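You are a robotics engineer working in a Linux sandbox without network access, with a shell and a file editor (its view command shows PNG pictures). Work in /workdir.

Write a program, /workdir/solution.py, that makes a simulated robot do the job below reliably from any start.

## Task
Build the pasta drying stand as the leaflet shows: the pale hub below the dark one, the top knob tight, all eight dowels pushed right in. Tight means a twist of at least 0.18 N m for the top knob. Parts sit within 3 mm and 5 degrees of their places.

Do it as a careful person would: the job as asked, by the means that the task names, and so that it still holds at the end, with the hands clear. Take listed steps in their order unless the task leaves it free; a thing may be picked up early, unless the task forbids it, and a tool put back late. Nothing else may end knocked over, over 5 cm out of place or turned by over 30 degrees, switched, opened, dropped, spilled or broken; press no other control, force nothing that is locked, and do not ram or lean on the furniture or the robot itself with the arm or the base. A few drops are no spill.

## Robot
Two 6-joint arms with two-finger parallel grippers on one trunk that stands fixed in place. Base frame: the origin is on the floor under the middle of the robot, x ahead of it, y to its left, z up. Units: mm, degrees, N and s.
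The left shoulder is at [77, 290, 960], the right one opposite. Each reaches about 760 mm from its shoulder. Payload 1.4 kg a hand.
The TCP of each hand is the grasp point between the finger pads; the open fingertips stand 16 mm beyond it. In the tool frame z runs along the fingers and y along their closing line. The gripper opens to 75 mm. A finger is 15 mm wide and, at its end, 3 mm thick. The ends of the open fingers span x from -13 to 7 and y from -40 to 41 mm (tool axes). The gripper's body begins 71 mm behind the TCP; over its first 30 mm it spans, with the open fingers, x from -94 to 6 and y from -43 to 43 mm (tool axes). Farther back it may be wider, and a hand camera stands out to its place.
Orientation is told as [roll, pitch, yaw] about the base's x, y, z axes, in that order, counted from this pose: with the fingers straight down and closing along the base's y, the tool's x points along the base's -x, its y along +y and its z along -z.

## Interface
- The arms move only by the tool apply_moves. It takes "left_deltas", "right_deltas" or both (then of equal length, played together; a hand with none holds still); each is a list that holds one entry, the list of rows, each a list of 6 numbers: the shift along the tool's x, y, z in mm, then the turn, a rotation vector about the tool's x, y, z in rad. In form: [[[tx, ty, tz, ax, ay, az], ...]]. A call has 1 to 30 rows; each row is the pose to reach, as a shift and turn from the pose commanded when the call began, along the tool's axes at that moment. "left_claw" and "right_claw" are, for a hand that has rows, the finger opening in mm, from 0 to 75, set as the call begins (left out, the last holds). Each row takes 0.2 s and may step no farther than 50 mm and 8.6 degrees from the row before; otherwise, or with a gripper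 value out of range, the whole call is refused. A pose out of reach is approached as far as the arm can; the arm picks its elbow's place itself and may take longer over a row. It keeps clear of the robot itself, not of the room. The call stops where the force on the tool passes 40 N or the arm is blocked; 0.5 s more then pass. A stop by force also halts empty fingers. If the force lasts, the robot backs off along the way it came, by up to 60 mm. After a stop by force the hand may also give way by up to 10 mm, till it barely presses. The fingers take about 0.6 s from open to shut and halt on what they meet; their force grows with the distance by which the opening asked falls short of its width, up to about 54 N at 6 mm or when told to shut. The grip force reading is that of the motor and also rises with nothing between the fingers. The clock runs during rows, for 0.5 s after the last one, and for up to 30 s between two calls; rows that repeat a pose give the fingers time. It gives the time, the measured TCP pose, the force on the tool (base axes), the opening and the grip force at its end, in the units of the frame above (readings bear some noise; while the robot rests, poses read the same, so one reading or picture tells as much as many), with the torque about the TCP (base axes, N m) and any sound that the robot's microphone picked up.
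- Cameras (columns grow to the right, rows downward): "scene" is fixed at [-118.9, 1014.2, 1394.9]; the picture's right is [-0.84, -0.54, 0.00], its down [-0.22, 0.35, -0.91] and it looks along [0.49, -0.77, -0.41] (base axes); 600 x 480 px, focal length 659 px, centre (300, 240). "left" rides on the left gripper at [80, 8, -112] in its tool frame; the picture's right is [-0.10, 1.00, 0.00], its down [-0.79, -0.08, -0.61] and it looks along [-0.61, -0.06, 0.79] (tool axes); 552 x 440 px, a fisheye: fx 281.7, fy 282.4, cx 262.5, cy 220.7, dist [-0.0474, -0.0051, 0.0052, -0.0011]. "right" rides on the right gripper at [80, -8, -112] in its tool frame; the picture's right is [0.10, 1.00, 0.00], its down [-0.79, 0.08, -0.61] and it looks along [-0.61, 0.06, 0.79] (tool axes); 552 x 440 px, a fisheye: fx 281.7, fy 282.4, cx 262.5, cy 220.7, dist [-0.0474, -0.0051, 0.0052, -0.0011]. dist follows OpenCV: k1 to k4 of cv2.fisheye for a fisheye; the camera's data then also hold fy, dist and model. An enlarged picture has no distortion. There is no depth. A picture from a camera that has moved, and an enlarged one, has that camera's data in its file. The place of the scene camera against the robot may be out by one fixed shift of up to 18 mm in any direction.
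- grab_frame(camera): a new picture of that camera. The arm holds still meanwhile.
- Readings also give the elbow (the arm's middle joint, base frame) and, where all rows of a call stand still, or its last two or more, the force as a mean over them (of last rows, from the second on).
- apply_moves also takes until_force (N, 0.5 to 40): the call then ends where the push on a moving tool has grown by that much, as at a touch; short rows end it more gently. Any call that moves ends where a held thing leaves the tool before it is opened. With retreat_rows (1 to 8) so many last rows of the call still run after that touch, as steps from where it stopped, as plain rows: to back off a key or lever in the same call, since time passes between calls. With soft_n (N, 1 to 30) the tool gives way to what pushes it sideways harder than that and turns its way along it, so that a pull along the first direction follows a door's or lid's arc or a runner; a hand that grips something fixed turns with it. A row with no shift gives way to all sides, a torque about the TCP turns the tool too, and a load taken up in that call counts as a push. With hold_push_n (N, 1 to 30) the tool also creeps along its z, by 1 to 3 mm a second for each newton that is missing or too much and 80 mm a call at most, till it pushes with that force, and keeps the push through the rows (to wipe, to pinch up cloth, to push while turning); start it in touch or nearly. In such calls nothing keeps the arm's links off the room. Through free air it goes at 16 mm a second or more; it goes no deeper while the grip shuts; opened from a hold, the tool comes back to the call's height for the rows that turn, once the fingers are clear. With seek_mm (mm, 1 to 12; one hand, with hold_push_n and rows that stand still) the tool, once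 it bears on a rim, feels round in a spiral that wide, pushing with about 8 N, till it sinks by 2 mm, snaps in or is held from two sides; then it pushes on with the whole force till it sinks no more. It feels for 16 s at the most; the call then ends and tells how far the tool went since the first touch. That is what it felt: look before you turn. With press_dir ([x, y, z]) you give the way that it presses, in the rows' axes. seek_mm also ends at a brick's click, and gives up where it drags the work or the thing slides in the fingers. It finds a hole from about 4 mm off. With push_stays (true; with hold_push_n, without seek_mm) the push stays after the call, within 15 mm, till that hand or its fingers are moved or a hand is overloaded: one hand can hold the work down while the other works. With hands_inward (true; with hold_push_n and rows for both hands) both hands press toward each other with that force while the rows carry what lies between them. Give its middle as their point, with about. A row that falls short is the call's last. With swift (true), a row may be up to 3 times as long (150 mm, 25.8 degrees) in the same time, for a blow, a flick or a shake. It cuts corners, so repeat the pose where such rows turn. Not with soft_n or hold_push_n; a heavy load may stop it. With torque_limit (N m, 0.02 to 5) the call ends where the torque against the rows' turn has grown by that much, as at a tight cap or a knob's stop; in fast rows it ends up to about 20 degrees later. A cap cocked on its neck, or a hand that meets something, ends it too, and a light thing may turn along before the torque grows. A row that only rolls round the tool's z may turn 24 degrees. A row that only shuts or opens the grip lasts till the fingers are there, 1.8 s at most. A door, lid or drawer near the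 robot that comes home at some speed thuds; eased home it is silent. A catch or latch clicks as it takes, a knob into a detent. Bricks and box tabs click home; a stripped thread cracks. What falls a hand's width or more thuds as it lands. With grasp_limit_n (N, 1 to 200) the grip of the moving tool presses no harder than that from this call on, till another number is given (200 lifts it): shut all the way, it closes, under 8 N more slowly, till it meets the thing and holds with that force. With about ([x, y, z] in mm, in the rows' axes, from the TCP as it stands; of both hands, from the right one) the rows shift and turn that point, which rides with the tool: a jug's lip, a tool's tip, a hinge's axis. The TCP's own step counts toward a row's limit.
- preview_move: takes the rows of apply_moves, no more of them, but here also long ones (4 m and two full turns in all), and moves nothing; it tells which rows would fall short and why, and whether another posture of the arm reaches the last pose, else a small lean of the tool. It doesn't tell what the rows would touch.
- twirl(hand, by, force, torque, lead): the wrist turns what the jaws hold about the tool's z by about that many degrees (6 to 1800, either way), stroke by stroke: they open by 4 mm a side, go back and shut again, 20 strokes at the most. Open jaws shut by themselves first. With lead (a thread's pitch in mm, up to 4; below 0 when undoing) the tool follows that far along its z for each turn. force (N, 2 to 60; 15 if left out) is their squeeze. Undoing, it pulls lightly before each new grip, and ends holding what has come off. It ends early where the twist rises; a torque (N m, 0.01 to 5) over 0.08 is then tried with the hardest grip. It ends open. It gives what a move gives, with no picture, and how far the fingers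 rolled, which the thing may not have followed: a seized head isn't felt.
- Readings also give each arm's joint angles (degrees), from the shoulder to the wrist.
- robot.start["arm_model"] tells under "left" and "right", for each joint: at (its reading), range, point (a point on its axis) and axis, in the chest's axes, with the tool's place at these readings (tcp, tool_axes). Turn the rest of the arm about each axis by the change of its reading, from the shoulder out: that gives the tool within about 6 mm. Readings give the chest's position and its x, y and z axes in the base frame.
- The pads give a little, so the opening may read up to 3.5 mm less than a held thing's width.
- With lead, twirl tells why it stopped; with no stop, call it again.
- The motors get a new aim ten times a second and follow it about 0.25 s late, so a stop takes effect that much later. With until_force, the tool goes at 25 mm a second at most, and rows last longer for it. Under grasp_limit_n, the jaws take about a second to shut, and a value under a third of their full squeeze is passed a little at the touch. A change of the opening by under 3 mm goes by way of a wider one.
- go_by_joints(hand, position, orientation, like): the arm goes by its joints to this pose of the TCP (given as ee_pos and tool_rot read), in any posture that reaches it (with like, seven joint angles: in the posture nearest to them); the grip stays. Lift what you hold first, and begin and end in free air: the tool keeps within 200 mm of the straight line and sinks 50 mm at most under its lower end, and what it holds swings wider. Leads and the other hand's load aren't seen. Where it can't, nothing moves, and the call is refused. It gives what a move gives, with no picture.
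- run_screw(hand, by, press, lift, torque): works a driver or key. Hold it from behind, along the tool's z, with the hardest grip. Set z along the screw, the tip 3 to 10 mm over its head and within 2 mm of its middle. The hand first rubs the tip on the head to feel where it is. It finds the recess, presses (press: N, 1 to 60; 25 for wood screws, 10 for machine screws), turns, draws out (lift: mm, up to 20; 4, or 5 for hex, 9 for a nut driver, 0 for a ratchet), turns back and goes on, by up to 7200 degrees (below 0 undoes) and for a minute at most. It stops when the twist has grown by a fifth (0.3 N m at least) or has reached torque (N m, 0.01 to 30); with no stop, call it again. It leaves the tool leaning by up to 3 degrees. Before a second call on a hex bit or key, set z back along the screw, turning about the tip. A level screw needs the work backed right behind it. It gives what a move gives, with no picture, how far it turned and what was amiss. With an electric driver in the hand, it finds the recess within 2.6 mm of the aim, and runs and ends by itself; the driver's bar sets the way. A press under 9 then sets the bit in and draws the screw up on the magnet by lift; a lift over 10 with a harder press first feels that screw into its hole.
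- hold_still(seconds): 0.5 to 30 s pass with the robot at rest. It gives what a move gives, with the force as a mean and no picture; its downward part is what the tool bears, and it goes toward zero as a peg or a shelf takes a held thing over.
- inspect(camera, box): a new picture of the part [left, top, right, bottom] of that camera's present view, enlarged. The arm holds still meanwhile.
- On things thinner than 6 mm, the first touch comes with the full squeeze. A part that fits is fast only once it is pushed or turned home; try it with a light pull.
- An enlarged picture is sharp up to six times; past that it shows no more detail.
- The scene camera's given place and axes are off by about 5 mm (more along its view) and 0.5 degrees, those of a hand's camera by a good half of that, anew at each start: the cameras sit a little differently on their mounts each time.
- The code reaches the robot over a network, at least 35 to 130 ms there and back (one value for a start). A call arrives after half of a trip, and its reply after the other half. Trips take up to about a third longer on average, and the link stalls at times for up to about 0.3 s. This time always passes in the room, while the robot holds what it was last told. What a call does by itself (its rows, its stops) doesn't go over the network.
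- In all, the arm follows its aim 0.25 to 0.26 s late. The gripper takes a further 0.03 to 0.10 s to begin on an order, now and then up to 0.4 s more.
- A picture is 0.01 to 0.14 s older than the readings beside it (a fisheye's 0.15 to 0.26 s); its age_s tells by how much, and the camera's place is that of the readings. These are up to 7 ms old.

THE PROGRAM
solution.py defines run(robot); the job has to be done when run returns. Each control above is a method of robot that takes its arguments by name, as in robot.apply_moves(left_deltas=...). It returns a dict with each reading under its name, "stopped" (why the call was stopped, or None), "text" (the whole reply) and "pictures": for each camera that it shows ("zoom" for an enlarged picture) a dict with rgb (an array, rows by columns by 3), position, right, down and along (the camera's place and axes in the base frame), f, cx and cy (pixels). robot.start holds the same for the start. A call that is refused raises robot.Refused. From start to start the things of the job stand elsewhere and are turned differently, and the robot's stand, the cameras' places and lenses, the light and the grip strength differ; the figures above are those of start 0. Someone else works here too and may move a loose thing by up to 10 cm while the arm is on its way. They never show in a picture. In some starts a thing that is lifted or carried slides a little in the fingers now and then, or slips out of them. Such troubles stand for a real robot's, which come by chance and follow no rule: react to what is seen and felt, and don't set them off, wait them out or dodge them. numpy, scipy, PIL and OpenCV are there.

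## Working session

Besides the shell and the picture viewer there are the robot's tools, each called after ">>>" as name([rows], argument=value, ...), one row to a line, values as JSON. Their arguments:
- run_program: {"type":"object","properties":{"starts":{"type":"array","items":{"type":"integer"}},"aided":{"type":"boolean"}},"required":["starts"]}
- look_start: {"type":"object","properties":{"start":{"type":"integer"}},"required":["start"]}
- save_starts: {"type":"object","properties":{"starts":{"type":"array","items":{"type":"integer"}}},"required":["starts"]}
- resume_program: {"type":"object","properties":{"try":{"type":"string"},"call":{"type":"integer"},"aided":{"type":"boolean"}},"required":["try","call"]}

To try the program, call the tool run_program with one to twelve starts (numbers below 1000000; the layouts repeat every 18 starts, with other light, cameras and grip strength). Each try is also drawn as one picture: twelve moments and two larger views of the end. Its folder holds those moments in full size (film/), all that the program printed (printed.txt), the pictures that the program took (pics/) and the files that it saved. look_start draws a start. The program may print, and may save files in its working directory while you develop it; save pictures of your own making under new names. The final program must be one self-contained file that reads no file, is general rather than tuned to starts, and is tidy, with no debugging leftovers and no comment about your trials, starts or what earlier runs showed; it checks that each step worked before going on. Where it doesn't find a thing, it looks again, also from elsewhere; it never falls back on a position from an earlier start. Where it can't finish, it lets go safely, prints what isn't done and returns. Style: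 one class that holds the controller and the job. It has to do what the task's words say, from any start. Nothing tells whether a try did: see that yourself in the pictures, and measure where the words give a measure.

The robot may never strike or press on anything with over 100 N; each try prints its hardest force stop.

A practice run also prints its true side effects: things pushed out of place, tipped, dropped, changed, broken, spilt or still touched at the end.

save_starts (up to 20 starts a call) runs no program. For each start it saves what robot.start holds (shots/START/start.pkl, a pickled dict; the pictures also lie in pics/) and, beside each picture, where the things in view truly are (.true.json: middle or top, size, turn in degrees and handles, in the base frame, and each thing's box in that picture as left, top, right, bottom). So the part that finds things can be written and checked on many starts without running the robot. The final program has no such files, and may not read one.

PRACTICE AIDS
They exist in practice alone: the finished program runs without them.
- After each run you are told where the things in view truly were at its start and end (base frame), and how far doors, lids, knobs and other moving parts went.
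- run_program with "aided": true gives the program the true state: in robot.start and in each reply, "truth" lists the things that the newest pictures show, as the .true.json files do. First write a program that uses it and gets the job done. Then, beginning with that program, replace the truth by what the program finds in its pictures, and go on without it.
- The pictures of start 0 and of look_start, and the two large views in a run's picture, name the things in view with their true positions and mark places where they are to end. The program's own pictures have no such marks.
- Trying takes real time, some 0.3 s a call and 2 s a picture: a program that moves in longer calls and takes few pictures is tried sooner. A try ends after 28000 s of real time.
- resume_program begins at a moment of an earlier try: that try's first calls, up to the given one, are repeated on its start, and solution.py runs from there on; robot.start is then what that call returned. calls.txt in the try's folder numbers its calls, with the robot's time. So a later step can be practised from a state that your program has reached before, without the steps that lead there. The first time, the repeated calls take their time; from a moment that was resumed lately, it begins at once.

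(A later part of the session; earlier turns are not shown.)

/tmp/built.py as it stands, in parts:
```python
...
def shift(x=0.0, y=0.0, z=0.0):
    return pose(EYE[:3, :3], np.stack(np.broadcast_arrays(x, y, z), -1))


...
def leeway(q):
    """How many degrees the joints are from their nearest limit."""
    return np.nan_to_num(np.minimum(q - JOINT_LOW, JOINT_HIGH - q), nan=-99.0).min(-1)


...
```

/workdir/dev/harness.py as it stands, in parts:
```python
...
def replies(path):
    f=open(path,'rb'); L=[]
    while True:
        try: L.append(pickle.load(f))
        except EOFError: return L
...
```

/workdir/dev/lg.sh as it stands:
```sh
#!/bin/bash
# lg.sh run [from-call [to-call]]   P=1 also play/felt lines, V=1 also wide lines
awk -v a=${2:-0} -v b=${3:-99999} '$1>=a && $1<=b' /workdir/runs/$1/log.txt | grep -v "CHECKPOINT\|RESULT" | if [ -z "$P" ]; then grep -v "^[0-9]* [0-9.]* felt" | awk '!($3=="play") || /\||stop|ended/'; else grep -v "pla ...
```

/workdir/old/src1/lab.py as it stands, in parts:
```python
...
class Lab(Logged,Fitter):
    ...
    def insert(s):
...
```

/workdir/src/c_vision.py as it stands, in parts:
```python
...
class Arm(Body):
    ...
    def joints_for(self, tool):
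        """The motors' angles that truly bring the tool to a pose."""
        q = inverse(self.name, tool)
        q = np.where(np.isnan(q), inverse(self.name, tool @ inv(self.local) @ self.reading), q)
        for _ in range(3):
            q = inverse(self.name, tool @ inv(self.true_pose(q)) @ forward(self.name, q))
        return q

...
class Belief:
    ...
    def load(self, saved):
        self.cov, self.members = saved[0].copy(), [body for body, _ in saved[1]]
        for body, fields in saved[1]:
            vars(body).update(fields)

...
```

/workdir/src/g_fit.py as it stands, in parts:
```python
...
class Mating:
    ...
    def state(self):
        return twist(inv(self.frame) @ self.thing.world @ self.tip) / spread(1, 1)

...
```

```bash
cd /workdir && cat src/d_sense.py
```

```text
from c_vision import *


# ---------------------------------------------------------------- the parts and their places

# How a part lies on the table: its colours and pose, the heights at which its footprint is solid, the footprint's
# symmetry about the vertical and the poses that the footprint leaves open.
Rest = namedtuple("Rest", "colours pose heights symmetry variants", defaults=[EYE[None]])
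ON_SIDE, EITHER_END, BORE_TURNS = rot("y", 90), rot("x", [0, 180]), turns(15, 90)
LYING = {
    "knob": Rest(["red"], EYE, (18, 28), 1),
    "spacer": Rest(["green"], shift(z=20), (2, 38), 1, BORE_TURNS),
    "disc": Rest(["white"], shift(z=5), (2, 8), 1, BORE_TURNS),
    "dark": Rest(["dark"], shift(z=14), (2, 26), 1, BORE_TURNS),
    "block": Rest(["wood"], shift(z=15), (2, 28), 90),
    "post": Rest(["wood"], shift(-125, 0, 13) @ ON_SIDE, (8, 19), 360),
    "foot": Rest(["wood"], shift(z=15), (2, 14), 180, turns(180)),
    "cross": Rest(["wood"], shift(z=15), (16, 28), 180),
    "pale": Rest(["wood"], shift(z=14), (2, 26), 1, BORE_TURNS),
    "dowel": Rest(["wood"], shift(z=17) @ ON_SIDE, (17,), 180),
}
FALLEN = {
    "knob": [Rest(["red"], shift(-15.5, 0, 16.9) @ ON_SIDE, (12, 22), 1,
                  shift(z=15.5) @ rot("x", range(0, 360, 30)) @ shift(z=-15.5)),
             Rest(["red"], shift(z=31) @ rot("x", 180), (3, 13), 1)],
    "spacer": [Rest(["green"], shift(z=15.8) @ ON_SIDE, (12, 20), 180, BORE_TURNS)],
    "dark": [Rest(["dark"], shift(z=28) @ ON_SIDE, (18, 38), 180, turns(45, 90))],
    "rod": [Rest(["wood", "blue"], shift(z=7) @ ON_SIDE, (6,), 360, EITHER_END)],
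    "cross": [Rest(["wood"], shift(z=37), (38, 50), 180)],
    "pale": [Rest(["wood"], shift(z=28) @ ON_SIDE, (18, 38), 180, turns(45, 90))],
    "dowel": [Rest(["wood"], shift(z=height) @ ON_SIDE, (height,), 180) for height in (5, 35)],
}
NAMES = [*LYING, "rod"]
ROD_IN_BLOCK = shift(z=63)
# Where a hand stands to look over the table: x, y and z, its heading and its tilt.
OUTLOOKS = [(290, 380, 1000, 8, 5), (300, 150, 1000, -15, 5), (420, 150, 1050, -10, 22), (420, 380, 1050, 5, 22),
            (400, 30, 1030, -35, 22), (500, 260, 1000, 0, 30), (330, 500, 1000, 30, 8), (230, 260, 1000, -10, 0),
            (480, 470, 980, 25, 30), (500, 80, 1000, -25, 35), (330, -10, 1000, -45, 10), (380, 280, 1020, 0, 12)]


class GiveUp(Exception):
    """The job cannot go on."""


class Blocked(Exception):
    """A step has met trouble, and may be tried again."""


class Senses:
    def __init__(self, robot):
        self.robot, self.belief, self.things, self.fixtures = robot, Belief(), [], [Body("trunk")]
        self.left, self.right = self.arms = Arm("left"), Arm("right")
        for arm in self.arms:
            self.belief.enlist(arm, arm.first_doubt())
            self.belief.enlist(arm.camera, spread(2.5, 0.4))
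        self.blue, self.paper = np.zeros((2, len(MAP_X), len(MAP_Y)), np.uint8)
        self.moved, self.last_seen, self.sightings, self.setbacks, self.tries = False, {}, [], 0, 0
        self.table, self.site, self.mating, self.tight, self.pressed = None, None, None, False, {}
        self.feeder, self.turner = self.arms
        self.read(robot.start)
        for arm in self.arms:
            arm.camera.local = inv(arm.reading) @ camera_pose(robot.start["pictures"][arm.name])

    # ------------------------------------------------------------ what is known

    def read(self, reply):
        self.reply = reply
        for arm in self.arms:
            turn = Rotation.from_euler("xyz", reply[arm.name + "_tool_rot"], degrees=True).as_matrix()
            reading = pose(turn, reply[arm.name + "_ee_pos"]) @ DOWN
            joints, told = inverse(arm.name, reading), np.delete(reply[arm.name + "_joint angles"], 2)
            self.belief.follow(arm, reading, joints if np.abs(joints - told).max() < 1 else told)
            arm.width = reply[arm.name + "_gripper_width"]
            for finger, side in zip(arm.fingers, (1, -1)):
                finger.local = shift(y=side * arm.width / 2)
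        return reply

    def other(self, arm):
        return self.right if arm is self.left else self.left

    def named(self, name):
        return [thing for thing in self.things if thing.name == name]

    def one(self, name):
        return next(iter(self.named(name)), None)

    def riders(self, body):
        """A body and the things that ride on it."""
        return [thing for thing in self.things if body in thing.chain()]

    def lacking(self, name):
        return len(self.named(name)) < (8 if name == "dowel" else 1)

    def forget(self, body):
        self.last_seen[body.name] = body.world[:3, 3]
        self.things = [thing for thing in self.things if body not in thing.chain()]
        self.fixtures = [fixture for fixture in self.fixtures if body not in fixture.chain()]

    def blockers(self):
        return self.things + self.left.parts + self.right.parts

    @staticmethod
    def extent(*bodies):
        return np.vstack([carry(body.world, corners) for body in bodies for corners in body.shape.corners])

    def loosen_on_table(self, thing, mm, degrees, leaning=False):
        middle = shift(*self.extent(thing).mean(0))
        height, tilt = (12, 12) if leaning else (0.6 if thing.name == "dowel" else 0.1, 0.1)
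        self.belief.loosen(thing, spread((mm, mm, height), (tilt, tilt, degrees)), inv(thing.world) @ middle)

    # ------------------------------------------------------------ seeing

    def steady(self):
        """Lets the arms come to rest, since a picture is older than the readings."""
        if self.moved:
            self.moved = False
            self.read(self.robot.hold_still(seconds=0.5))

    def wide_view(self, arm):
        self.steady()
        picture = self.robot.grab_frame(camera=arm.name)["pictures"][arm.name]
        arm.lens = View(picture, arm.camera)
        gains = arm.lens.white_balance()
        if gains is not None and not arm.balanced:
            arm.gains, arm.balanced = gains / gains[1], True
        return View(picture, arm.camera, arm.gains * (1.0 if gains is None else gains[1]))

    def close_view(self, arm, points, margin=12):
        """An enlarged picture round some points, or None if they are out of sight."""
        self.steady()
        seen = carry(inv(arm.camera.world), points)
        pixels = arm.lens.project(seen)
        pixels = pixels[arm.lens.contains(pixels) & (seen[:, 2] > 10)]
        if not len(pixels):
            return None
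        half = np.clip(np.ptp(pixels, axis=0).max() / 2 + margin, 40, 170)
        middle = np.clip((pixels.min(0) + pixels.max(0)) / 2, half, arm.lens.size - half)
        box = np.r_[middle - half, middle + half].astype(int).tolist()
        picture = self.robot.inspect(camera=arm.name, box=box)["pictures"]["zoom"]
        return View(picture, arm.camera, arm.gains)

    def track(self, views, bodies):
        """Fits bodies to the views, leaving out what is not where it should be. Gives the bodies met and missed."""
        for view in views:
            self.belief.unsettle(view.camera.parent, 0.03)
        blockers, saved, self.sightings = self.blockers(), self.belief.save(), []
        shown = [(v, b) for v in views for b in bodies if (v.edges(b, blockers, 100)[4] == 0).sum() > 8]
        pairs = shown
        while pairs:
            self.belief.align(pairs, blockers)
            self.sightings = self.belief.fit(pairs, blockers, (5, 3.5, 2.2, 1.4, 1))
            marks = {(s.view, s.body): s.mark() for s in self.sightings}
            worst = min(marks.values(), default=0)
            pairs = [pair for pair, mark in marks.items() if mark > min(worst + 0.2, 0.44)]
            if worst > 0.44:
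                break
            self.belief.load(saved)
        met = {body for _, body in pairs}
        self.note("track", views, met, {body for _, body in shown} - met)
        return met, {body for _, body in shown} - met

    def keep_up(self, views, bodies):
        """Tracks bodies, and searches for the stand if its bars and hubs show that it has been turned or pushed."""
        met, missed = self.track(views, bodies)
        edged = {thing for thing in self.riders(self.one("foot")) if thing.name in BARS + HUBS}
        bars = {thing for thing in edged if thing.name in BARS}
        doubtful, found = len(bars) > 1 and bars & missed and views[0].dist is not None, False
        if doubtful and any(views[0].bare(bar, self.blockers()) for bar in bars):
            found = self.search_stand(views, bars, range(-180, 180, 15), 45)
        elif len(edged & missed) > max(len(edged & met), 1):
            found = self.search_stand(views, edged & missed, range(-32, 33, 8), 8)
        return self.track(views, bodies) if found else (met, missed)

    def search_stand(self, views, sought, angles, mm):
        """Tries the stand at other turns, and tells whether some of its parts that are sought have been met at one."""
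        foot, saved, sightings, results = self.one("foot"), self.belief.save(), self.sightings, []
        for turn in angles:
            self.belief.reset(foot, None, foot.local @ rot("z", turn), spread((mm, mm, 0.1), (0.1, 0.1, 5)))
            if len(self.track(views, self.riders(foot))[0] & sought) > 1:
                points = sum(s.met().sum() * s.share() for s in self.sightings)
                results.append((points * (1 - abs(turn) / 3000), self.belief.save()))
            self.belief.load(saved)
        self.belief.load(max(results, key=lambda result: result[0], default=(0, saved))[1])
        self.sightings = sightings
        self.note("stand searched", np.array([result[0] for result in results]).round(), twist(foot.world)[[0, 1, 5]] / spread(1, 1)[[0, 1, 5]])
        return bool(results)

    def sideways_doubt(self, body, arm):
        middle = carry(inv(arm.camera.world), self.extent(body).mean(0))
        return self.belief.doubt(body, arm.camera, inv(body.world) @ arm.camera.world @ shift(*middle))[:2].max()

    def observe(self, arms, points, main, others=()):
        """Looks closely at the bodies round some points, after a wide view if the main ones are in doubt."""
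        for arm in arms:
            if max(self.sideways_doubt(body, arm) for body in main) > 2:
                self.keep_up([self.wide_view(arm)], self.things)
        views = [view for arm in arms if (view := self.close_view(arm, points))]
        return self.keep_up(views, list(dict.fromkeys([*main, *others])))[0]

    def gauge(self, dowel):
        """Finds the free end of a dowel in a hub. Its flanks fit at any depth, so several are tried."""
        pairs, saved, results = [(s.view, dowel) for s in self.sightings if s.body is dowel], self.belief.save(), []
        for out in (0, 3, 6, 9):
            dowel.local = dowel.local @ shift(z=out * np.sign(dowel.local[:3, 2] @ dowel.local[:3, 3]))
            self.belief.loosen(dowel, spread((0.3, 0.3, 1.5), (0.3, 0.3, 0)))
            seen = self.belief.fit(pairs, self.blockers(), (2.2, 1.4, 1))
            end_points = sum((s.met() & (s.kind == 0)) @ s.slopes[:, 2] ** 2 for s in seen)
            results.append((end_points + 2 * (out == 0), self.belief.save()))
            self.belief.load(saved)
        self.note("gauge", np.array([result[0] for result in results]).round(1))
        self.belief.load(max(results, key=lambda result: result[0])[1])

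    # ------------------------------------------------------------ finding things

    def look_around(self, arm, names=()):
        """Takes a wide view, brings the things in it up to date and searches it for the named ones."""
        view = self.wide_view(arm)
        missed = self.keep_up([view], self.things)[1]
        if "rod" in names and self.lacking("rod"):
            missed |= set(self.named("block"))
        for thing in [thing for thing in self.things if thing in missed and thing.parent is None]:
            if thing.name == "block" or len(self.riders(thing)) == 1:
                self.question(arm, view, thing)
        self.discover(arm, view, names)
        return view

    def question(self, arm, view, thing):
        """Searches anew for a thing that was missed; it stays as it was unless it is found or plainly gone."""
        known, count = (self.things, self.fixtures), len(self.named(thing.name))
        bare = view.bare(thing, self.blockers())
        self.forget(thing)
        self.discover(arm, view, [thing.name])
        self.note("question", thing.name, thing.world[:2, 3], "bare", bare, "found", len(self.named(thing.name)) >= count)
        if not bare and len(self.named(thing.name)) < count:
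            self.things, self.fixtures = known

    def discover(self, arm, view, names):
        """Searches a view for parts that are not known yet."""
        for name in [name for name in NAMES if name in names]:
            rests = [LYING[name]] if name in LYING else []
            rests += FALLEN.get(name, []) if self.setbacks else []
            tried, found = np.zeros(self.blue.shape, np.float32), True
            while found and rests and self.lacking(name):
                known = self.things + [fixture for fixture in self.fixtures if fixture.name == "rails"]
                taken = sum((view.shadow(body, np.mean(rests[0].heights)) for body in known), tried)
                hidden, found = cv2.dilate(taken, np.ones((3, 3))) > 0, False
                spots = sorted(((*spot, rest) for rest in rests for spot in view.spot(SHAPES[name], rest, hidden)),
                               key=lambda spot: -spot[0])
                while spots and self.lacking(name):
                    middles = [self.extent(Body(name, place)).mean(0)[:2] for _, place, _ in spots]
                    alike = np.linalg.norm(middles - middles[0], axis=1) < 25
                    tried += footprint(SHAPES[name], spots[0][1])
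                    places = [place @ rest.variants for _, place, rest in itertools.compress(spots, alike)]
                    found |= self.identify(arm, view, name, np.vstack(places))
                    spots = list(itertools.compress(spots, ~alike))

    def promising(self, arm, view, group):
        """Whether a wide view shows all of a place, and in it the colours of the bodies guessed there."""
        body, corners, eye = group[0], self.extent(*group), arm.camera.world[:3, 3]
        covered = np.any([part.shape.hides(carry(inv(part.world), corners), carry(inv(part.world), eye), 3)
                          for part in arm.parts], 0)
        in_sight = view.contains(view.pixels(corners), 5).all() and covered.mean() <= 0.1
        if not in_sight or view.on_table(body, self.blockers()) < 0.2:
            return False
        if body.name in ("pale", "block", "dark"):
            top = np.c_[polygon(15, 12) + body.world[:2, 3], np.full(12, self.extent(body)[:, 2].max())]
            if (np.median(view.sample(view.pixels(top)[:, None])[..., 1]) < 72) != (body.name == "dark"):
                return False
        for rod in group[1:]:
            handle = view.pixels(carry(rod.world, np.transpose(grid(range(-15, 16, 5), range(-15, 16, 5), 50))))
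            return likeness(view.sample(handle[:, None]), INDEX["blue"]).max() > 0.3
        return True

    def guess(self, name, place):
        """A body at a place, and the lifting rod in it if it is the rod's block."""
        body = Body(name, place)
        return [body, Body("rod", ROD_IN_BLOCK, body)] if name == "block" and self.lacking("rod") else [body]

    def identify(self, arm, view, name, places):
        """Tries which part, in which of some poses, best explains the picture, and adds it if one does."""
        if not self.promising(arm, view, group := self.guess(name, places[0])):
            return False
        view, saved, results = self.close_view(arm, self.extent(*group)), self.belief.save(), []
        leanings = [0] if not self.setbacks else [1] if name == "dowel" else [0, 1]
        for leaning, rival, place in itertools.product(leanings, BARS if name in BARS else [name], places):
            body, *rods = group = self.guess(rival, place)
            self.belief.enlist(body, np.zeros(6))
            self.loosen_on_table(body, 30, 10, leaning)
            for rod in rods:
                self.belief.enlist(rod, spread(0.5, 1.5))
            blockers = self.blockers() + group
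            seen = self.belief.fit([(view, b) for b in group], blockers, (9, 7, 5, 3, 2, 1.3))
            if len(seen) == len(group) and -4 < self.extent(body)[:, 2].min() - TABLE < 35:
                alone = view.on_table(body, blockers) > 0.35 and seen[0].count > 0.65 * len(view.edges(body, [])[0])
                good = alone and seen[0].weakest(seen[0].kind == 0) > 0.5 and min(s.share() for s in seen) > 0.65
                good &= all(apart(body.world, known.world)[0] > 8 for known in self.named(rival))
                score = seen[0].share() + 0.5 * seen[0].share(2) - 0.07 * leaning
                results.append((score, good, group, self.belief.save(), seen))
            self.belief.load(saved)
        if not results:
            return False
        _, good, group, fitted, self.sightings = max(results, key=lambda result: result[0])
        self.note("identify", name, places[0, :2, 3].round(), group[0].name, good, np.sort([r[0] for r in results])[::-1][:3], view)
        if not good or not self.lacking(group[0].name):
            return False
        self.belief.load(fitted)
        self.things, self.last_seen[group[0].name] = self.things + group, places[0, :3, 3]
        if name == "dowel" and np.abs(carry(group[0].world, [[0, 0, -50], [0, 0, 50]])[:, 2] - TABLE - 17).max() < 4:
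            self.fixtures = self.fixtures + [Body("rails", parent=group[0])]
        return True

    def chart(self, view):
        """Notes where a view shows the table, and where paper."""
        rgb, inside = view.from_above(TABLE)
        self.blue |= cv2.morphologyEx((inside & (likeness(rgb, INDEX["table"]) > 0.5)).astype(np.uint8),
                                      cv2.MORPH_OPEN, np.ones((7, 7)))
        self.paper |= inside & (likeness(rgb, INDEX["white"]) > 0.3)

    def finish_chart(self):
        """Works out the table's outline, and sets up what stands on it as paper, the leaflet, as an obstacle."""
        _, labels, stats, _ = cv2.connectedComponentsWithStats(self.blue)
        outline = cv2.convexHull(cv2.findNonZero((labels == stats[1:, 4].argmax() + 1).astype(np.uint8)))
        cells = outline[:, 0, ::-1] * CELL + [MAP_X[0], MAP_Y[0]]
        self.table = Shape("table").solid(cells, -1000, 1000)
        paper = self.paper & ~self.blue & cv2.fillConvexPoly(np.zeros_like(self.blue), outline, 1)
        paper = cv2.morphologyEx(cv2.dilate(paper, np.ones((5, 5))), cv2.MORPH_OPEN, np.ones((29, 29)))
        for contour in cv2.findContours(paper, cv2.RETR_EXTERNAL, cv2.CHAIN_APPROX_SIMPLE)[0]:
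            self.fixtures.append(leaflet := Body("leaflet"))
            leaflet.shape = Shape("white").solid(contour[:, 0, ::-1] * CELL + [MAP_X[0], MAP_Y[0]], TABLE, TABLE + 320)

    def note(self, *words):
        pass
```

```bash
cd /workdir && cat dev/rp.py dev/lab.py dev/harness.py dev/stub.py dev/orc.sh; ls runs/039_start19 runs/039_start22 runs/039_start27
```

```text
"""replay(run, checkpoint, last call, step...) -> the job as it stood at that call"""
from lab import *
import h_job
def replay(run,ck,last,step):
    n=pickle.load(open(f'/workdir/runs/{run}/ck_{ck}.pkl','rb'))[1]
    s,_=resume(Replay(run,last,n),f'{run}/ck_{ck}.pkl'); s.pulls=()
    try: step(s)
    except Stop: pass
    return s
def marks(s,views,bodies):
    saved=s.belief.save(); pairs=[(v,b) for v in views for b in bodies if (v.edges(b,s.blockers(),100)[4]==0).sum()>8]
    s.belief.align(pairs,s.blockers()); s.sightings=s.belief.fit(pairs,s.blockers(),(5,3.5,2.2,1.4,1))
    for g in s.sightings: print(g.view.camera.parent.name,g.body.name,g.count,'share %.2f mark %.2f'%(g.share(),g.mark()))
    s.snap(views,'m'); s.belief.load(saved)
from harness import *
from h_job import *
class Lab(Logged,Job):
    def note(s,kind,*w):
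        if kind=='track':
            views,met,missed=w; s.snap(views); kind='wide' if views and views[0].dist is not None else 'look'
            w=(' '.join('%s:%s%.0f'%(g.view.camera.parent.name[0],g.body.name[:3],100*g.share()) for g in s.sightings if g.body in met),*(['MISSED']+[b.name for b in missed] if missed else []))
        if kind=='DONE':
            w=[getattr(x,'name',x) for x in w]+['cpu %.0f'%time.process_time(),time.strftime('%H:%M')]; s.done=getattr(s,'done',0)+1; s.checkpoint('%02d'%s.done)
        if kind=='TROUBLE':
            s.checkpoint('trouble%d'%s.robot.n); w=(*w,type(w[0]).__name__,'<',*[f.name for f in traceback.extract_tb(w[0].__traceback__)[1:]])
        Logged.note(s,kind,*w)
    def nearest(s,arm,q):
        al=s.things+s.fixtures+[s.other(arm)]
        c=[(round(float(s.clearance(arm,q,arm.width,s.load(arm),ignore=[o for o in al if o is not t])),1),t.name) for t in al]
        return min(c)
    def travel(s,arm,goal,claw=None):
        try: return Job.travel(s,arm,goal,claw)
        except Blocked as e:
            if 'free way' in str(e): s.note('WHY',arm.name,arm.joints.round(),s.nearest(arm,arm.joints),goal.round(),np.isfinite(goal).all() and s.nearest(arm,goal))
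            raise
def fresh(robot):
    pickle.dump(robot.start,open('start.pkl','wb')); return Lab(Counting(robot))
import sys,os,re,pickle,time,traceback
os.environ['OMP_NUM_THREADS']=os.environ['OPENBLAS_NUM_THREADS']='1'
sys.path[:0]=['/workdir/src','/workdir/dev']
from util import *
RECORD=True
def replies(path):
    f=open(path,'rb'); L=[]
    while True:
        try: L.append(pickle.load(f))
        except EOFError: return L
class Counting:
    """counts calls, like calls.txt"""
    def __init__(s,robot,n=0): s.__dict__.update(r=robot,n=n,start=robot.start,Refused=robot.Refused,last=None)
    def __getattr__(s,k):
        f=getattr(s.r,k)
        def g(*a,**kw):
            s.n+=1; s.last=f(*a,**kw)
            if RECORD: pickle.dump((s.n,k,kw,s.last),open('replies.pkl','ab'))
            return s.last
        return g
def start_no(): return int(re.search(r'start(\d+)',os.getcwd()).group(1))
class Logged:
    def note(s,kind,*w):
        if kind=='play':
            arm,n,o=w; r=s.reply; o={k:v for k,v in o.items() if 'deltas' not in k}
            w=(arm.name[0],n,o or '','F',np.round(r[arm.name+'_wrist_force'],0),'w',arm.width,'at',arm.world[:3,3].round(1),(r['stopped'] or '').replace('; the commanded pose is now the measured one','')[8:])
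            extra=[l for l in r['text'].replace(r['stopped'] or '@','').split('\n') if not re.match(r'\s*(t:|left_|right_|chest|truth|(left|right) joints allow)',l) and l.strip()]
            if extra: w+=('|',' '.join(extra)[:400])
        if kind=='identify': s.snap([w[-1]],'id'); w=w[:-1]
        with open('log.txt','a') as f: print(s.robot.n,'%.1f'%s.reply['t'],kind,*w,file=f)
    def __getstate__(s): return {k:v for k,v in vars(s).items() if k!='robot'}
    def checkpoint(s,name,**more):
        s.sightings=[]
        pickle.dump((s,s.robot.n,more),open(f'ck_{name}.pkl','wb')); s.note('CHECKPOINT',name)
    def snap(s,views,tag=''):
        if views:
            ims=[draw(v,s.sightings) for v in views]
            cv2.imwrite('z%03d%s.jpg'%(s.robot.n,tag),np.hstack([cv2.resize(i,(i.shape[1]*560//i.shape[0],560)) for i in ims]))
def resume(robot,path):
    J,n,more=pickle.load(open(os.path.join('/workdir/runs',path),'rb')); J.robot=Counting(robot,n)
    for a in J.arms: vars(a).setdefault('dead_ends',0)
    vars(J).setdefault('moved',False)
    if not isinstance(vars(J).get('pressed'),dict): J.pressed={}
    if getattr(J,'mating',None): vars(J.mating).setdefault('rest',J.mating.seat); vars(J.mating).setdefault('touch',None)
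    return J,more
class Stop(BaseException): pass
class Replay:
    """feeds recorded replies back, whatever is asked; raises Stop after call `last`"""
    Refused=type('Refused',(Exception,),{})
    def __init__(s,run,last=10**9,skip=0):
        global RECORD; RECORD=False
        s.L=[x for x in replies(f'/workdir/runs/{run}/replies.pkl') if skip<x[0]<=last]; s.start=None
        d='/tmp/start'+run.split('start')[1]; os.makedirs(d,exist_ok=True); os.chdir(d); os.system('rm -f *')
        if os.path.exists(f'/workdir/runs/{run}/start.pkl'): s.start=pickle.load(open(f'/workdir/runs/{run}/start.pkl','rb'))
    def __getattr__(s,k):
        def g(**kw):
            if not s.L: raise Stop
            n,kk,_,r=s.L.pop(0); assert kk==k,(n,kk,k); return r
        return g
class Hybrid:
    """replays recorded calls skip+1..last of a run, then goes on with the robot"""
    def __init__(s,robot,run,skip,last):
        s.__dict__.update(r=robot,start=robot.start,Refused=robot.Refused,L=[x for x in replies(f'/workdir/runs/{run}/replies.pkl') if skip<x[0]<=last])
    def __getattr__(s,k):
        def g(**kw):
            if not s.L: return getattr(s.r,k)(**kw)
            n,kk,old,r=s.L.pop(0); assert kk==k,(n,kk,k)
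            for key in old:
                if 'deltas' in key: assert np.abs(np.array(old[key])[0,-1]-np.array(kw[key])[0,-1]).max()<0.05,(n,'differs')
            return r
        return g
import sys; sys.path.insert(0,'/workdir/dev')
from lab import *
def run(robot):
    s=fresh(robot)
    try: s.run(); print('calls',s.robot.n)
    except Exception: s.checkpoint('crash'); print(traceback.format_exc()[-600:])
#!/bin/bash
cd /workdir; printf '%s\n' "$@" | xargs -P2 -I{} sh -c 'timeout 1500 python3 dev/oracle.py {} > /tmp/o_{}.txt 2>&1'; for r in "$@"; do cat /tmp/o_$r.txt; done
runs/039_start19:
calls.txt
ck_01.pkl
ck_trouble119.pkl
film
film.png
log.txt
pics
printed.txt
replies.pkl
solution.py
start.pkl
z013.jpg
z014id.jpg
z015id.jpg
z016id.jpg
z017id.jpg
z018id.jpg
z019id.jpg
z022.jpg
z023id.jpg
z024id.jpg
z025id.jpg
z028.jpg
z029id.jpg
z030id.jpg
z031id.jpg
z032id.jpg
z035.jpg
z036id.jpg
z039.jpg
z040id.jpg
z041id.jpg
z042id.jpg
z043id.jpg
z044id.jpg
z047.jpg
z048id.jpg
z051.jpg
z052id.jpg
z053id.jpg
z056.jpg
z059.jpg
z063.jpg
z066.jpg
z067id.jpg
z071.jpg
z072.jpg
z075.jpg
z082.jpg
z083.jpg
z086.jpg
z087.jpg
z088.jpg
z096.jpg
z097.jpg
z101.jpg
z102id.jpg
z103id.jpg
z104id.jpg
z105id.jpg
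z106id.jpg
z107id.jpg
z108id.jpg
z109id.jpg
z110id.jpg
z111.jpg
z112.jpg
z115.jpg

runs/039_start22:
calls.txt
ck_01.pkl
ck_02.pkl
ck_03.pkl
ck_trouble111.pkl
ck_trouble112.pkl
ck_trouble135.pkl
ck_trouble160.pkl
ck_trouble185.pkl
ck_trouble186.pkl
ck_trouble214.pkl
ck_trouble215.pkl
film
film.png
log.txt
pics
printed.txt
replies.pkl
solution.py
start.pkl
z013.jpg
z014id.jpg
z015id.jpg
z016id.jpg
z017id.jpg
z018id.jpg
z019id.jpg
z020id.jpg
z021id.jpg
z022id.jpg
z023id.jpg
z024id.jpg
z025id.jpg
z028.jpg
z029id.jpg
z030id.jpg
z031id.jpg
z032id.jpg
z033id.jpg
z036.jpg
z037id.jpg
z038id.jpg
z039id.jpg
z042.jpg
z043id.jpg
z046.jpg
z047id.jpg
z048id.jpg
z049id.jpg
z050id.jpg
z053.jpg
z056.jpg
z057id.jpg
z058id.jpg
z059id.jpg
z062.jpg
z065.jpg
z069.jpg
z070id.jpg
z073.jpg
z074id.jpg
z075.jpg
z079.jpg
z086.jpg
z087.jpg
z090.jpg
z091.jpg
z098.jpg
z099.jpg
z102.jpg
z103.jpg
z106.jpg
z121.jpg
z122.jpg
z126.jpg
z133.jpg
z134.jpg
z138.jpg
z139.jpg
z140.jpg
z147.jpg
z148.jpg
z151.jpg
z152.jpg
z155.jpg
z167.jpg
z168id.jpg
z169id.jpg
z172.jpg
z173.jpg
z177.jpg
z183.jpg
z184.jpg
z189.jpg
z190.jpg
z198.jpg
z199.jpg
z202.jpg
z203.jpg
z207.jpg
z212.jpg
z213.jpg
z218.jpg
z219.jpg
z227.jpg
z228.jpg

runs/039_start27:
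calls.txt
ck_01.pkl
ck_02.pkl
ck_trouble171.pkl
film
film.png
log.txt
pics
printed.txt
replies.pkl
solution.py
start.pkl
z013.jpg
z014id.jpg
z015id.jpg
z016id.jpg
z017id.jpg
z018id.jpg
z019id.jpg
z020id.jpg
z021id.jpg
z022id.jpg
z023id.jpg
z024id.jpg
z027.jpg
z028id.jpg
z029id.jpg
z030id.jpg
z031id.jpg
z032id.jpg
z033id.jpg
z036.jpg
z037id.jpg
z040.jpg
z041id.jpg
z044.jpg
z045id.jpg
z048.jpg
z051.jpg
z052id.jpg
z053id.jpg
z056.jpg
z059.jpg
z063.jpg
z066.jpg
z069.jpg
z072.jpg
z073id.jpg
z077.jpg
z078.jpg
z082.jpg
z089.jpg
z090.jpg
z093.jpg
z094.jpg
z095.jpg
z102.jpg
z103.jpg
z107.jpg
z108.jpg
z111.jpg
z118.jpg
z119.jpg
z122.jpg
z123.jpg
z130.jpg
z131.jpg
z135.jpg
z136.jpg
z140.jpg
z146.jpg
z147.jpg
z151.jpg
z152.jpg
z154.jpg
z158.jpg
z169.jpg
z171.jpg
```

```bash
cd /workdir && cat > dev/t40.py <<'EOF'
import sys; sys.path.insert(0,'/workdir/dev')
from lab import *
import exp6
np.set_printoptions(precision=1,suppress=True,linewidth=200)
for run,ck in (('039_start19','trouble119'),('039_start27','trouble171')):
    s,n,_=pickle.load(open(f'/workdir/runs/{run}/ck_{ck}.pkl','rb'))
    print(run)
    for a in s.arms:
        print(a.name,'joints',a.joints,'leeway',leeway(a.joints),'cmd',a.command,'back',a.joints_for(a.world),'held',a.held and a.held.name)
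    a=s.left
    for dz in (0,10,20,45): print(dz,a.joints_for(shift(z=dz)@a.world))
    R=replies(f'/workdir/runs/{run}/replies.pkl')
    for x in R[-14:]:
        r=x[3]
        if 'left_joint angles' in r: print(x[0],x[1],r['left_joint angles'])
    if s.mating: print(s.mating.state(), s.mating.thing.local)
EOF
python3 dev/t40.py; grep -n "class Arm" -A62 src/c_vision.py; grep -m1 -o "'range.*" -r /dev/null; python3 - <<'EOF'
import pickle
s=pickle.load(open('/workdir/runs/039_start19/start.pkl','rb'))
print([j['range'] for j in s['arm_model']['left']['joints']] if 'joints' in s['arm_model']['left'] else s['arm_model']['left'])
EOF
```

```text
039_start19
left joints [10.6 75.7 29.3 55.  96.2 24.5] leeway 13.321442686542177 cmd [10.6 76.  30.5 54.3 95.9 24.4] back [10.6 75.7 29.3 54.9 96.2 24.5] held foot
right joints [-19.3  -9.8 110.2  69.6  87.3 -19.4] leeway 18.412302813300116 cmd [-19.6 -10.1 110.4  70.1  86.7 -19.3] back [-19.3  -9.8 110.2  69.6  87.3 -19.4] held None
0 [10.6 75.7 29.3 54.9 96.2 24.5]
10 [10.6 75.6 27.4 57.1 96.2 24.5]
20 [10.6 75.8 24.7 59.6 96.2 24.5]
45 [nan nan nan nan nan nan]
113 apply_moves [10.6, 75.3, 0.0, 30.7, 55.0, 96.0, 24.3]
114 hold_still [10.6, 75.4, 0.0, 30.6, 55.1, 96.0, 24.3]
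116 apply_moves [10.4, 75.8, 0.0, 31.3, 53.8, 95.7, 24.3]
117 apply_moves [10.6, 76.1, 0.0, 31.8, 53.5, 96.4, 24.6]
118 apply_moves [10.6, 74.8, 0.0, 29.9, 53.9, 96.2, 24.5]
119 apply_moves [10.6, 75.8, 0.0, 29.2, 55.0, 96.2, 24.4]
039_start27
left joints [46.8 75.7 29.3 78.1 91.5  2.1] leeway 9.895286769893161 cmd [47.  75.6 30.2 77.3 91.5  2.2] back [46.8 75.7 29.3 78.1 91.5  2.1] held cross
right joints [ -2.6  12.5 120.3  50.6  30.9 -94.2] leeway 22.861082368452024 cmd [ -2.5  13.4 120.2  50.5  30.1 -95.1] back [ -2.6  12.5 120.3  50.6  30.9 -94.2] held None
0 [46.8 75.7 29.3 78.1 91.5  2.1]
10 [46.7 75.7 27.1 80.3 91.5  2. ]
20 [46.7 76.1 24.  83.  91.5  2. ]
45 [nan nan nan nan nan nan]
159 apply_moves [46.6, 76.1, 0.0, 23.7, 84.0, 88.6, 1.7]
160 apply_moves [46.5, 75.9, 0.0, 25.2, 83.3, 88.5, 1.7]
161 apply_moves [46.5, 75.7, 0.0, 25.7, 81.4, 88.6, 1.8]
162 apply_moves [46.3, 74.6, 0.0, 28.2, 80.0, 88.5, 1.5]
163 apply_moves [46.1, 73.6, 0.0, 30.3, 79.1, 88.1, 1.1]
164 apply_moves [45.8, 73.6, 0.0, 30.4, 78.9, 88.0, 1.1]
165 apply_moves [45.5, 75.0, 0.0, 27.6, 80.5, 88.1, 0.6]
166 apply_moves [45.3, 75.1, 0.0, 29.3, 79.1, 88.0, 0.4]
167 apply_moves [46.8, 75.5, 0.0, 29.7, 77.8, 91.5, 2.0]
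168 hold_still [46.8, 75.5, 0.0, 29.7, 77.8, 91.5, 2.0]
30:class Arm(Body):
31-    """The frame of a tool: where the motors say it is, put right by what the cameras have taught."""
32-    # Joint offsets, give under load, passing play, place of the arm's foot, place of the tool.
33-    DOUBT = np.r_[0.5, 0.6, 0.5, 2.4, 1.8, 3.5, 0.1, 0.1, 0.15, 0.4, 0.4, 0.4, [0.13] * 6,
34-                  spread(2.0, 0.15), spread(0.6, 0.25)]
35-    PLAY = slice(12, 18)
36-
37-    def __init__(self, hand):
38-        super().__init__(hand)
39-        self.errors, self.joints, self.reading, self.command = np.zeros(len(self.DOUBT)), None, EYE, EYE
40-        self.camera, self.held, self.gains, self.balanced = Body("camera", parent=self), None, np.ones(3), False
41-        self.fingers = [Body(name, parent=self) for name in ("finger+", "finger-")]
42-        self.parts = self.fingers + [Body("palm", parent=self)]
43-        self.root, self.drag = shift(60, -300 * SIDE[hand], 900), np.ones((2, 6))
44-        self.in_step, self.gripping, self.dead_ends = False, False, 0
45-        self.rest = self.outlook(270, 380, 990, 0, 10)
46-
47-    def outlook(self, x, y, z, yaw, tilt):
48-        """Joint angles for a place and a heading that are counted toward the arm's own side."""
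49-        side = -SIDE[self.name]
50-        return inverse(self.name, shift(x, side * y, z) @ pointing(side * yaw, tilt))
51-
52-    def first_doubt(self):
53-        """The readings are set up to give the tool's place, though not its turn, in the middle of the workspace."""
54-        q, mixing = inverse(self.name, self.root @ shift(320) @ DOWN), np.eye(len(self.DOUBT))
55-        drift = DOWN[:3, :3] @ joint_slopes(self.name, q)[:3]
56-        mixing[18:21, :12] = -np.hstack([drift, drift * joint_loads(self.name, q)])
57-        return mixing * self.DOUBT
58-
59-    def true_pose(self, q):
60-        offset, give, play, foot, tool = self.errors.reshape(5, 6)
61-        fading = np.exp(-np.abs(q - self.joints).max(-1, keepdims=True) / 25)
62-        bent = forward(self.name, q + offset + give * joint_loads(self.name, q) + play * fading)
63-        return self.root @ untwist(foot) @ inv(self.root) @ bent @ untwist(tool)
64-
65-    def joints_for(self, tool):
66-        """The motors' angles that truly bring the tool to a pose."""
67-        q = inverse(self.name, tool)
68-        q = np.where(np.isnan(q), inverse(self.name, tool @ inv(self.local) @ self.reading), q)
69-        for _ in range(3):
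70-            q = inverse(self.name, tool @ inv(self.true_pose(q)) @ forward(self.name, q))
71-        return q
72-
73-    def slopes(self):
74-        joints = joint_slopes(self.name, self.joints)
75-        return np.hstack([joints, joints * joint_loads(self.name, self.joints), joints,
76-                          adjoint(inv(self.local) @ self.root), np.eye(6)])
77-
78-    def nudge(self, step):
79-        self.errors = self.errors + step
80-        self.local = self.true_pose(self.joints) @ inv(forward(self.name, self.joints)) @ self.reading
81-
82-
83-class Belief:
84-    """A Kalman filter over the arms' errors and the poses of cameras and things."""
85-
86-    def __init__(self):
87-        self.members, self.cov = [], np.zeros((0, 0))
88-
89-    def enlist(self, body, doubt):
90-        body.slot = slice(len(self.cov), len(self.cov) + len(doubt))
91-        self.members.append(body)
92-        self.cov = block_diag(self.cov, doubt @ doubt.T if np.ndim(doubt) > 1 else np.diag(np.square(doubt)))
{'at': [-40.21, 5.46, 0.0, 91.2, 83.3, 91.14, -40.2], 'range': [[-148.0, 173.0], [-88.0, 118.0], [0.0, 0.0], [2.0, 175.0], [-88.0, 88.0], [2.0, 178.0], [-118.0, 118.0]], 'point': [[60.0, 300.0, -40.9], [75.3, 312.9, 0.0], [75.3, 312.9, 0.0], [94.5, 329.1, 262.8], [285.6, 490.7, 294.0], [315.8, 516.3, 220.0], [285.2, 491.3, 184.7]], 'axis': [[0.0, 0.0, -1.0], [-0.6456, 0.7637, 0.0], [0.0, 0.0, 0.0], [-0.6456, 0.7637, 0.0], [-0.6456, 0.7637, 0.0], [0.7637, 0.6456, 0.0008], [0.0122, -0.0157, 0.9998]], 'slides': [False, False, False, False, False, False, False], 'tcp': [239.6, 493.4, 54.3], 'tool_axes': [[-0.9999, -0.0003, 0.0122], [-0.0001, 0.9999, 0.0157], [-0.0122, 0.0157, -0.9998]]}
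```

```bash
cd /workdir && P=1 W=260 bash dev/lg.sh 039_start22 60 228 | grep -v "^[0-9]* identify"
```

```text
60 play r 9 {'right_claw': 75.0} F [4. 1. 2.] w 74.9 at [419.5 -377.9 1047.9] 
63 play l 12 {'left_claw': 75.0} F [-2. 2. -1.] w 75.0 at [399.2 35.8 1032.3] 
66 play l 13 F [2. -0. 2.] w 75.0 at [271. 377.7 990.6] 
67 play r 12 {'right_claw': 75.0} F [-0. -1. -1.] w 74.9 at [396.2 -37.9 1033.8] 
70 DONE first_look cpu 19 05:18
70 site 5.5 [340. 15. -30.]
71 play r 13 {'right_claw': 66.0} F [1. 2. 1.] w 65.7 at [335.8 105.4 815.8] 
75 look r:foo100
76 play r 4 F [-3. -5. 1.] w 65.7 at [333. 102.1 771.3] 
79 look r:foo100
82 pick error foot [0.5 0.5 2.0 0.1 -0.3 0.0]
83 play r 1 {'right_claw': 0.0} F [2. 2. 1.] w 44.0 at [332.2 102.9 760.4] 
84 play r 5 F [0. 2. -2.] w 44.0 at [332.7 103.1 804.2] 
87 look r:foo96
87 held error [1.2 -0.0 2.7 0.3 -0.0 -0.1]
88 play r 24 F [0. 1. -3.] w 44.0 at [305.4 33.6 797.4] 
90 look r:foo100
92 play r 4 F [0. 2. -2.] w 44.0 at [308.3 34.9 766.2] 
93 play r 7 F [-0. -0. -1.] w 44.0 at [307.2 34.1 757.9] 
94 play r 2 F [-1. -1. -2.] w 44.0 at [306.4 34.6 758.4] 
95 play r 2 {'right_claw': 62.0} F [-2. -2. 1.] w 61.5 at [305.4 33.9 758.] 
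96 play r 5 F [-2. -1. -2.] w 61.5 at [305.8 34. 817.4] 
99 look r:foo100
99 DONE lay_foot cpu 43 05:19
99 put aside post
100 play r 8 {'right_claw': 48.0} F [0. 1. 1.] w 47.2 at [321.9 -61.6 810.] 
103 look r:pos96
104 play r 4 F [-0. 1. 1.] w 47.2 at [319.5 -63.5 769.1] 
106 look r:pos96
109 pick error post [-0.4 0.5 1.1 0.3 -0.2 0.0]
110 play r 1 {'right_claw': 0.0} F [2. 1. 0.] w 25.5 at [320.5 -64.3 757.9] 
111 play r 5 F [0. -1. -1.] w 0.0 at [320.5 -64.3 800.8] 
111 TROUBLE the post has slipped out Blocked < fit make_room put_aside move pick check_hold
112 play r 2 F [-1. -0. -0.] w 0.0 at [320.2 -64.1 800.6] in row 2 (right hand): the held thing left the tool
112 TROUBLE stopped in row 2 (right hand): the held thing left the tool; the commanded pose is now the measured one Blocked < recover let_go relax play
113 play r 2 F [1. -0. -1.] w 0.0 at [320.4 -63.8 801.2] 
114 play r 2 {'right_claw': 44.0} F [-2. -1. -0.] w 44.6 at [320.2 -63.8 801.1] 
115 play r 4 F [-2. -2. -1.] w 44.6 at [329.4 -65.2 840.1] 
115 plan cross left 2.8
117 play r 12 F [3. 0. 1.] w 44.6 at [274.9 -377.9 990.9] 
119 play l 16 {'left_claw': 62.0} F [-8. -1. 0.] w 62.0 at [608.2 323.7 816.5] 
122 look l:cro100
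123 play l 4 F [2. 1. 0.] w 62.0 at [611.8 324.6 777.2] 
126 look l:cro100
129 pick error cross [0.0 -1.0 -0.3 -0.4 -0.0 0.1]
130 play l 1 {'left_claw': 0.0} F [2. -0. 2.] w 43.9 at [611.1 324.6 770.7] 
131 play l 5 F [1. 0. -3.] w 43.8 at [610.9 325.1 816.3] 
134 look l:cro92
134 held error [-0.2 1.3 -3.4 7.9 0.4 -0.4]
135 play l 17 F [2. -4. -2.] w 43.8 at [320.6 -15.5 824.7] 
135 TROUBLE the seat of the cross cannot be seen Blocked < fit present
135 put aside cross
136 play l 22 F [-4. 0. -1.] w 43.8 at [463.3 277.3 819.4] 
139 look l:cro96
141 play l 5 F [-4. 1. -1.] w 43.8 at [466.3 279.5 776.6] 
142 play l 7 F [-0. -1. 0.] w 43.8 at [467.2 279.6 769.6] 
143 play l 2 F [0. -0. -3.] w 43.8 at [466.5 279.7 770.4] 
144 play l 2 {'left_claw': 61.8} F [1. 0. -0.] w 62.0 at [466.7 279. 770.4] 
145 play l 4 F [-2. 0. -0.] w 62.0 at [467.6 276.6 810.3] 
148 look l:cro100
148 plan cross left 1.1
149 play l 2 {'left_claw': 58.0} F [6. -1. -0.] w 57.8 at [467.4 279.9 806.1] 
152 look l:cro100
153 play l 4 F [1. 0. 1.] w 57.8 at [467.4 280.5 771.2] 
155 look l:cro100
158 pick error cross [-0.1 -1.3 0.7 -0.3 0.5 0.1]
159 play l 1 {'left_claw': 0.0} F [1. 0. -0.] w 43.5 at [467.5 280.4 760.6] 
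160 play l 5 F [-0. -0. -0.] w 0.1 at [467.8 280.5 808.9] in row 5 (left hand): the held thing left the tool
160 TROUBLE stopped in row 5 (left hand): the held thing left the tool; the commanded pose is now the measured one Blocked < fit pick slide follow play
161 play l 2 F [-1. 0. -2.] w 0.1 at [466.3 280.9 809.9] 
162 play l 2 {'left_claw': 44.0} F [-1. -0. 0.] w 44.1 at [466.7 281. 809.5] 
163 play l 4 F [-1. 0. -1.] w 44.1 at [467.2 281.4 848.6] 
165 play l 8 {'left_claw': 75.0} F [5. -0. 2.] w 75.2 at [383.4 282.6 1017.4] 
169 plan cross left 1.1
170 play l 9 {'left_claw': 54.0} F [-6. 0. 1.] w 54.2 at [471.1 276.4 811.2] 
173 look l:cro100
174 play l 4 F [0. -1. 0.] w 54.2 at [473.2 275.7 772.1] 
177 look l:cro100
179 pick error cross [-0.6 0.4 0.6 0.1 0.1 0.0]
180 play l 1 {'left_claw': 0.0} F [-0. -0. 0.] w 43.6 at [473.5 275.4 760.5] 
181 play l 5 F [2. -1. -3.] w 43.6 at [474.4 275.6 801.6] 
184 look l:cro100
184 held error [-1.1 0.1 0.4 -1.2 -0.2 0.0]
185 play l 23 F [4. -5. -3.] w 43.6 at [321.2 -16. 818.5] 
185 TROUBLE the seat of the cross cannot be seen Blocked < fit present
185 plan cross left 0.6
186 play l 1 F [2. -4. -2.] w 43.6 at [321. -15.8 818.3] 
186 TROUBLE the seat of the cross cannot be seen Blocked < fit present
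186 put aside cross
187 play l 22 F [-5. 1. -2.] w 43.6 at [465.1 277.6 810.1] 
189 look l:cro100
191 play l 4 F [4. -0. -1.] w 43.6 at [468.7 278.7 768.7] 
193 play l 7 F [3. 0. 0.] w 43.6 at [470.4 279.9 763.6] 
194 play l 2 F [-2. -0. -3.] w 43.6 at [469.2 279.6 764.4] 
195 play l 2 {'left_claw': 61.6} F [0. 0. -1.] w 61.9 at [470.1 279.5 764.2] 
196 play l 5 F [5. -0. -2.] w 61.9 at [470.6 278.5 821.4] 
199 look l:cro100
199 plan cross left 1.1
200 play l 2 {'left_claw': 54.0} F [-4. -1. 0.] w 53.6 at [469. 278.9 812.8] 
203 look l:cro100
204 play l 5 F [0. 0. 0.] w 53.6 at [469.4 279.3 772.] 
207 look l:cro100
208 pick error cross [0.8 -0.4 -0.3 0.0 0.0 0.1]
209 play l 1 {'left_claw': 0.0} F [1. 1. -1.] w 43.8 at [468.5 280.2 761.1] 
210 play l 5 F [-2. 1. -4.] w 43.8 at [468.1 280. 803.] 
213 look l:cro99
213 held error [0.1 0.0 -0.3 -1.1 -0.2 0.0]
214 play l 22 F [-1. 3. -1.] w 43.8 at [322.2 -17. 830.1] 
214 TROUBLE the seat of the cross cannot be seen Blocked < fit present
214 plan cross left 0.7
215 play l 1 F [-0. 0. -1.] w 43.8 at [322.3 -17.1 830.1] 
215 TROUBLE the seat of the cross cannot be seen Blocked < fit present
215 put aside cross
216 play l 22 F [0. -0. -3.] w 43.8 at [468. 277.2 813.] 
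218 look l:cro99
220 play l 5 F [2. -0. -1.] w 43.8 at [466.7 279.3 769.9] 
222 play l 7 F [1. 0. 1.] w 43.8 at [469. 279.7 763.5] 
223 play l 2 F [-2. 1. -2.] w 43.8 at [468.1 279.5 764.1] 
224 play l 2 {'left_claw': 61.8} F [-0. -0. -1.] w 61.8 at [468.9 279.9 764.] 
225 play l 5 F [-3. 0. -1.] w 61.8 at [468.3 279. 822.7] 
228 look l:cro100
```

```bash
cd /workdir && sed -n '/^6[0-9] .*DONE/,$p' runs/039_start19/log.txt | cut -c1-260 | grep -v TROUBLE | grep -v CHECKP | tail -62; cat dev/lg.sh
```

```text
67 61.0 DONE first_look cpu 17 05:18
67 61.0 site 5.898040329746336 [400. -45. -60.]
67 61.0 put aside post
68 67.3 play l 9  F [ 2. -0.  1.] w 74.7 at [273.3 374.5 988.7] 
69 69.7 play r 9 {'right_claw': 48.0} F [2. 1. 0.] w 48.1 at [443.5 -81.2 810.8] 
71 70.7 wide r:pos97 r:cro95 r:spa64 r:pal77 r:dow75 r:dar87 r:blo96 r:rod89 r:foo95
72 70.7 look r:pos98 r:fin94 r:fin100
73 72.7 play r 4  F [-4. -0.  1.] w 48.1 at [440.  -83.8 769.3] 
75 73.8 look r:pos96 r:fin95 r:fin100
76 75.1 play r 3  F [-1. -0.  0.] w 48.1 at [441.1 -83.7 760.6] 
77 76.2 play r 3  F [ 2.  2. -1.] w 48.1 at [439.8 -84.8 760.4] 
78 77.4 play r 3  F [ 5.  1. -2.] w 48.1 at [439.6 -83.4 760.5] 
78 77.4 pick error post [ 0.49  0.41 -1.2  -0.06 -0.04 -0.  ]
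79 78.4 play r 1 {'grasp_limit_n': 200, 'right_claw': 0.0} F [ 3.  0. -1.] w 25.1 at [440.  -82.8 761.7] 
80 79.9 play r 5  F [-0. -0. -2.] w 25.1 at [440.2 -82.5 805. ] 
82 81.0 wide r:pos86 r:cro94 r:spa62 r:pal83 r:dow67 r:dar88 r:blo96 r:rod89 r:foo95
83 81.0 look r:pos83 r:fin89 r:fin81
83 81.0 held error [ 1.22  0.19 -2.66  0.3  -0.88  0.1 ]
84 87.1 play r 24  F [-3.  1.  0.] w 25.1 at [ 504.7 -447.5  815. ] 
86 88.2 wide r:pos87 r:cro90 r:kno82 r:spa83 r:pal88 r:dar89 r:blo100 r:rod76 r:foo86
87 88.2 look r:pos87 r:fin88 r:fin79
88 88.2 wide r:pos88 r:cro91 r:kno82 r:spa83 r:pal84 r:dar89 r:blo100 r:rod76 r:foo86
89 90.8 play r 5  F [-3.  2. -0.] w 25.1 at [ 498.8 -448.1  770. ] 
90 91.9 play r 3  F [ 0. -1. -1.] w 25.1 at [ 500.4 -449.2  770. ] 
91 93.9 play r 7  F [ 5. -1.  3.] w 25.1 at [ 496.8 -450.7  761.9] 
92 94.8 play r 2  F [-5.  2.  0.] w 25.1 at [ 496.1 -450.3  762.5] 
93 95.8 play r 2 {'right_claw': 44.0} F [ 1.  0. -0.] w 44.3 at [ 496.6 -449.5  762.2] 
94 97.2 play r 4  F [-0. -0. -1.] w 44.3 at [ 499.  -448.7  802.6] 
96 98.2 wide r:pos96 r:cro91 r:kno85 r:spa87 r:pal92 r:dar86 r:rod69 r:foo85
97 98.2 look r:pos96 r:fin100 r:fin100
98 101.8 play r 11  F [ 3. -1.  1.] w 44.3 at [ 275.1 -379.2  989.9] 
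99 105.2 play l 14 {'left_claw': 66.0} F [-5.  1.  0.] w 66.2 at [617.7 201.8 818.9] 
101 106.4 wide  MISSED dowel dowel dowel foot dowel
102 106.4 identify dowel [676. 429.] dowel False [0.97]
103 106.4 identify dowel [799. 195.] dowel False [0.48]
103 106.4 question dowel [517.25 406.66] bare True found False
104 106.4 identify dowel [676. 429.] dowel False [0.]
105 106.4 identify dowel [799. 195.] dowel False [0.47]
105 106.4 question dowel [558.96 411.95] bare True found False
106 106.4 identify dowel [676. 429.] dowel False [0.]
107 106.4 identify dowel [799. 195.] dowel False [0.47]
107 106.4 question dowel [601.35 416.63] bare True found False
108 106.4 identify foot [682. 204.] cross False [0.88 0.88 0.67]
108 106.4 question foot [658.42 208.38] bare False found False
109 106.4 identify dowel [676. 432.] dowel False [0.]
110 106.4 identify dowel [799. 195.] dowel False [0.47]
110 106.4 question dowel [643.08 422.13] bare True found False
111 106.4 wide l:foo100
112 106.4 look l:foo100 l:fin99 l:fin100
113 110.7 play l 5  F [-2.  1. -1.] w 66.2 at [615.8 201.7 770.4] 
115 111.7 look l:foo81 l:fin100 l:fin100
116 113.2 play l 3  F [-8.  2. -0.] w 66.2 at [615.5 203.1 761.3] 
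117 114.4 play l 3  F [ 1. -0. -1.] w 66.2 at [613.2 203.5 756.2] 
118 115.6 play l 3  F [-8.  2.  1.] w 66.2 at [624.2 201.  776.8] 
118 115.6 pick error foot [-12.82  -1.25 -13.16   0.76  -2.34  -0.33]
119 117.0 play l 1 {'grasp_limit_n': 200, 'left_claw': 0.0} F [ 3. -2.  2.] w 44.2 at [619.3 202.  770.6] 
#!/bin/bash
# lg.sh run [from-call [to-call]]   P=1 also play/felt lines, V=1 also wide lines
awk -v a=${2:-0} -v b=${3:-99999} '$1>=a && $1<=b' /workdir/runs/$1/log.txt | grep -v "CHECKPOINT\|RESULT" | if [ -z "$P" ]; then grep -v "^[0-9]* [0-9.]* felt" | awk '!($3=="play") || /\||stop|ended/'; else grep -v "play . 3  F"; fi | if [ -z "$V" ]; then awk '$3!="wide" && $3!="question"'; else cat; fi | sed "s/^\([0-9]*\) [0-9.]* /\1 /; s/  */ /g; s/'press_dir': \[[^]]*\]//; s/'grasp_limit_n': 200, //; s/\[ /[/g; s/ \]/]/g; s/ [lr]:fin[0-9]*//g; s/\(\.[0-9]\)[0-9]*/\1/g; s/\(SEEN \[[^]]*\]\) \[[^]]*\]/\1/" | cut -c1-${W:-170}
```

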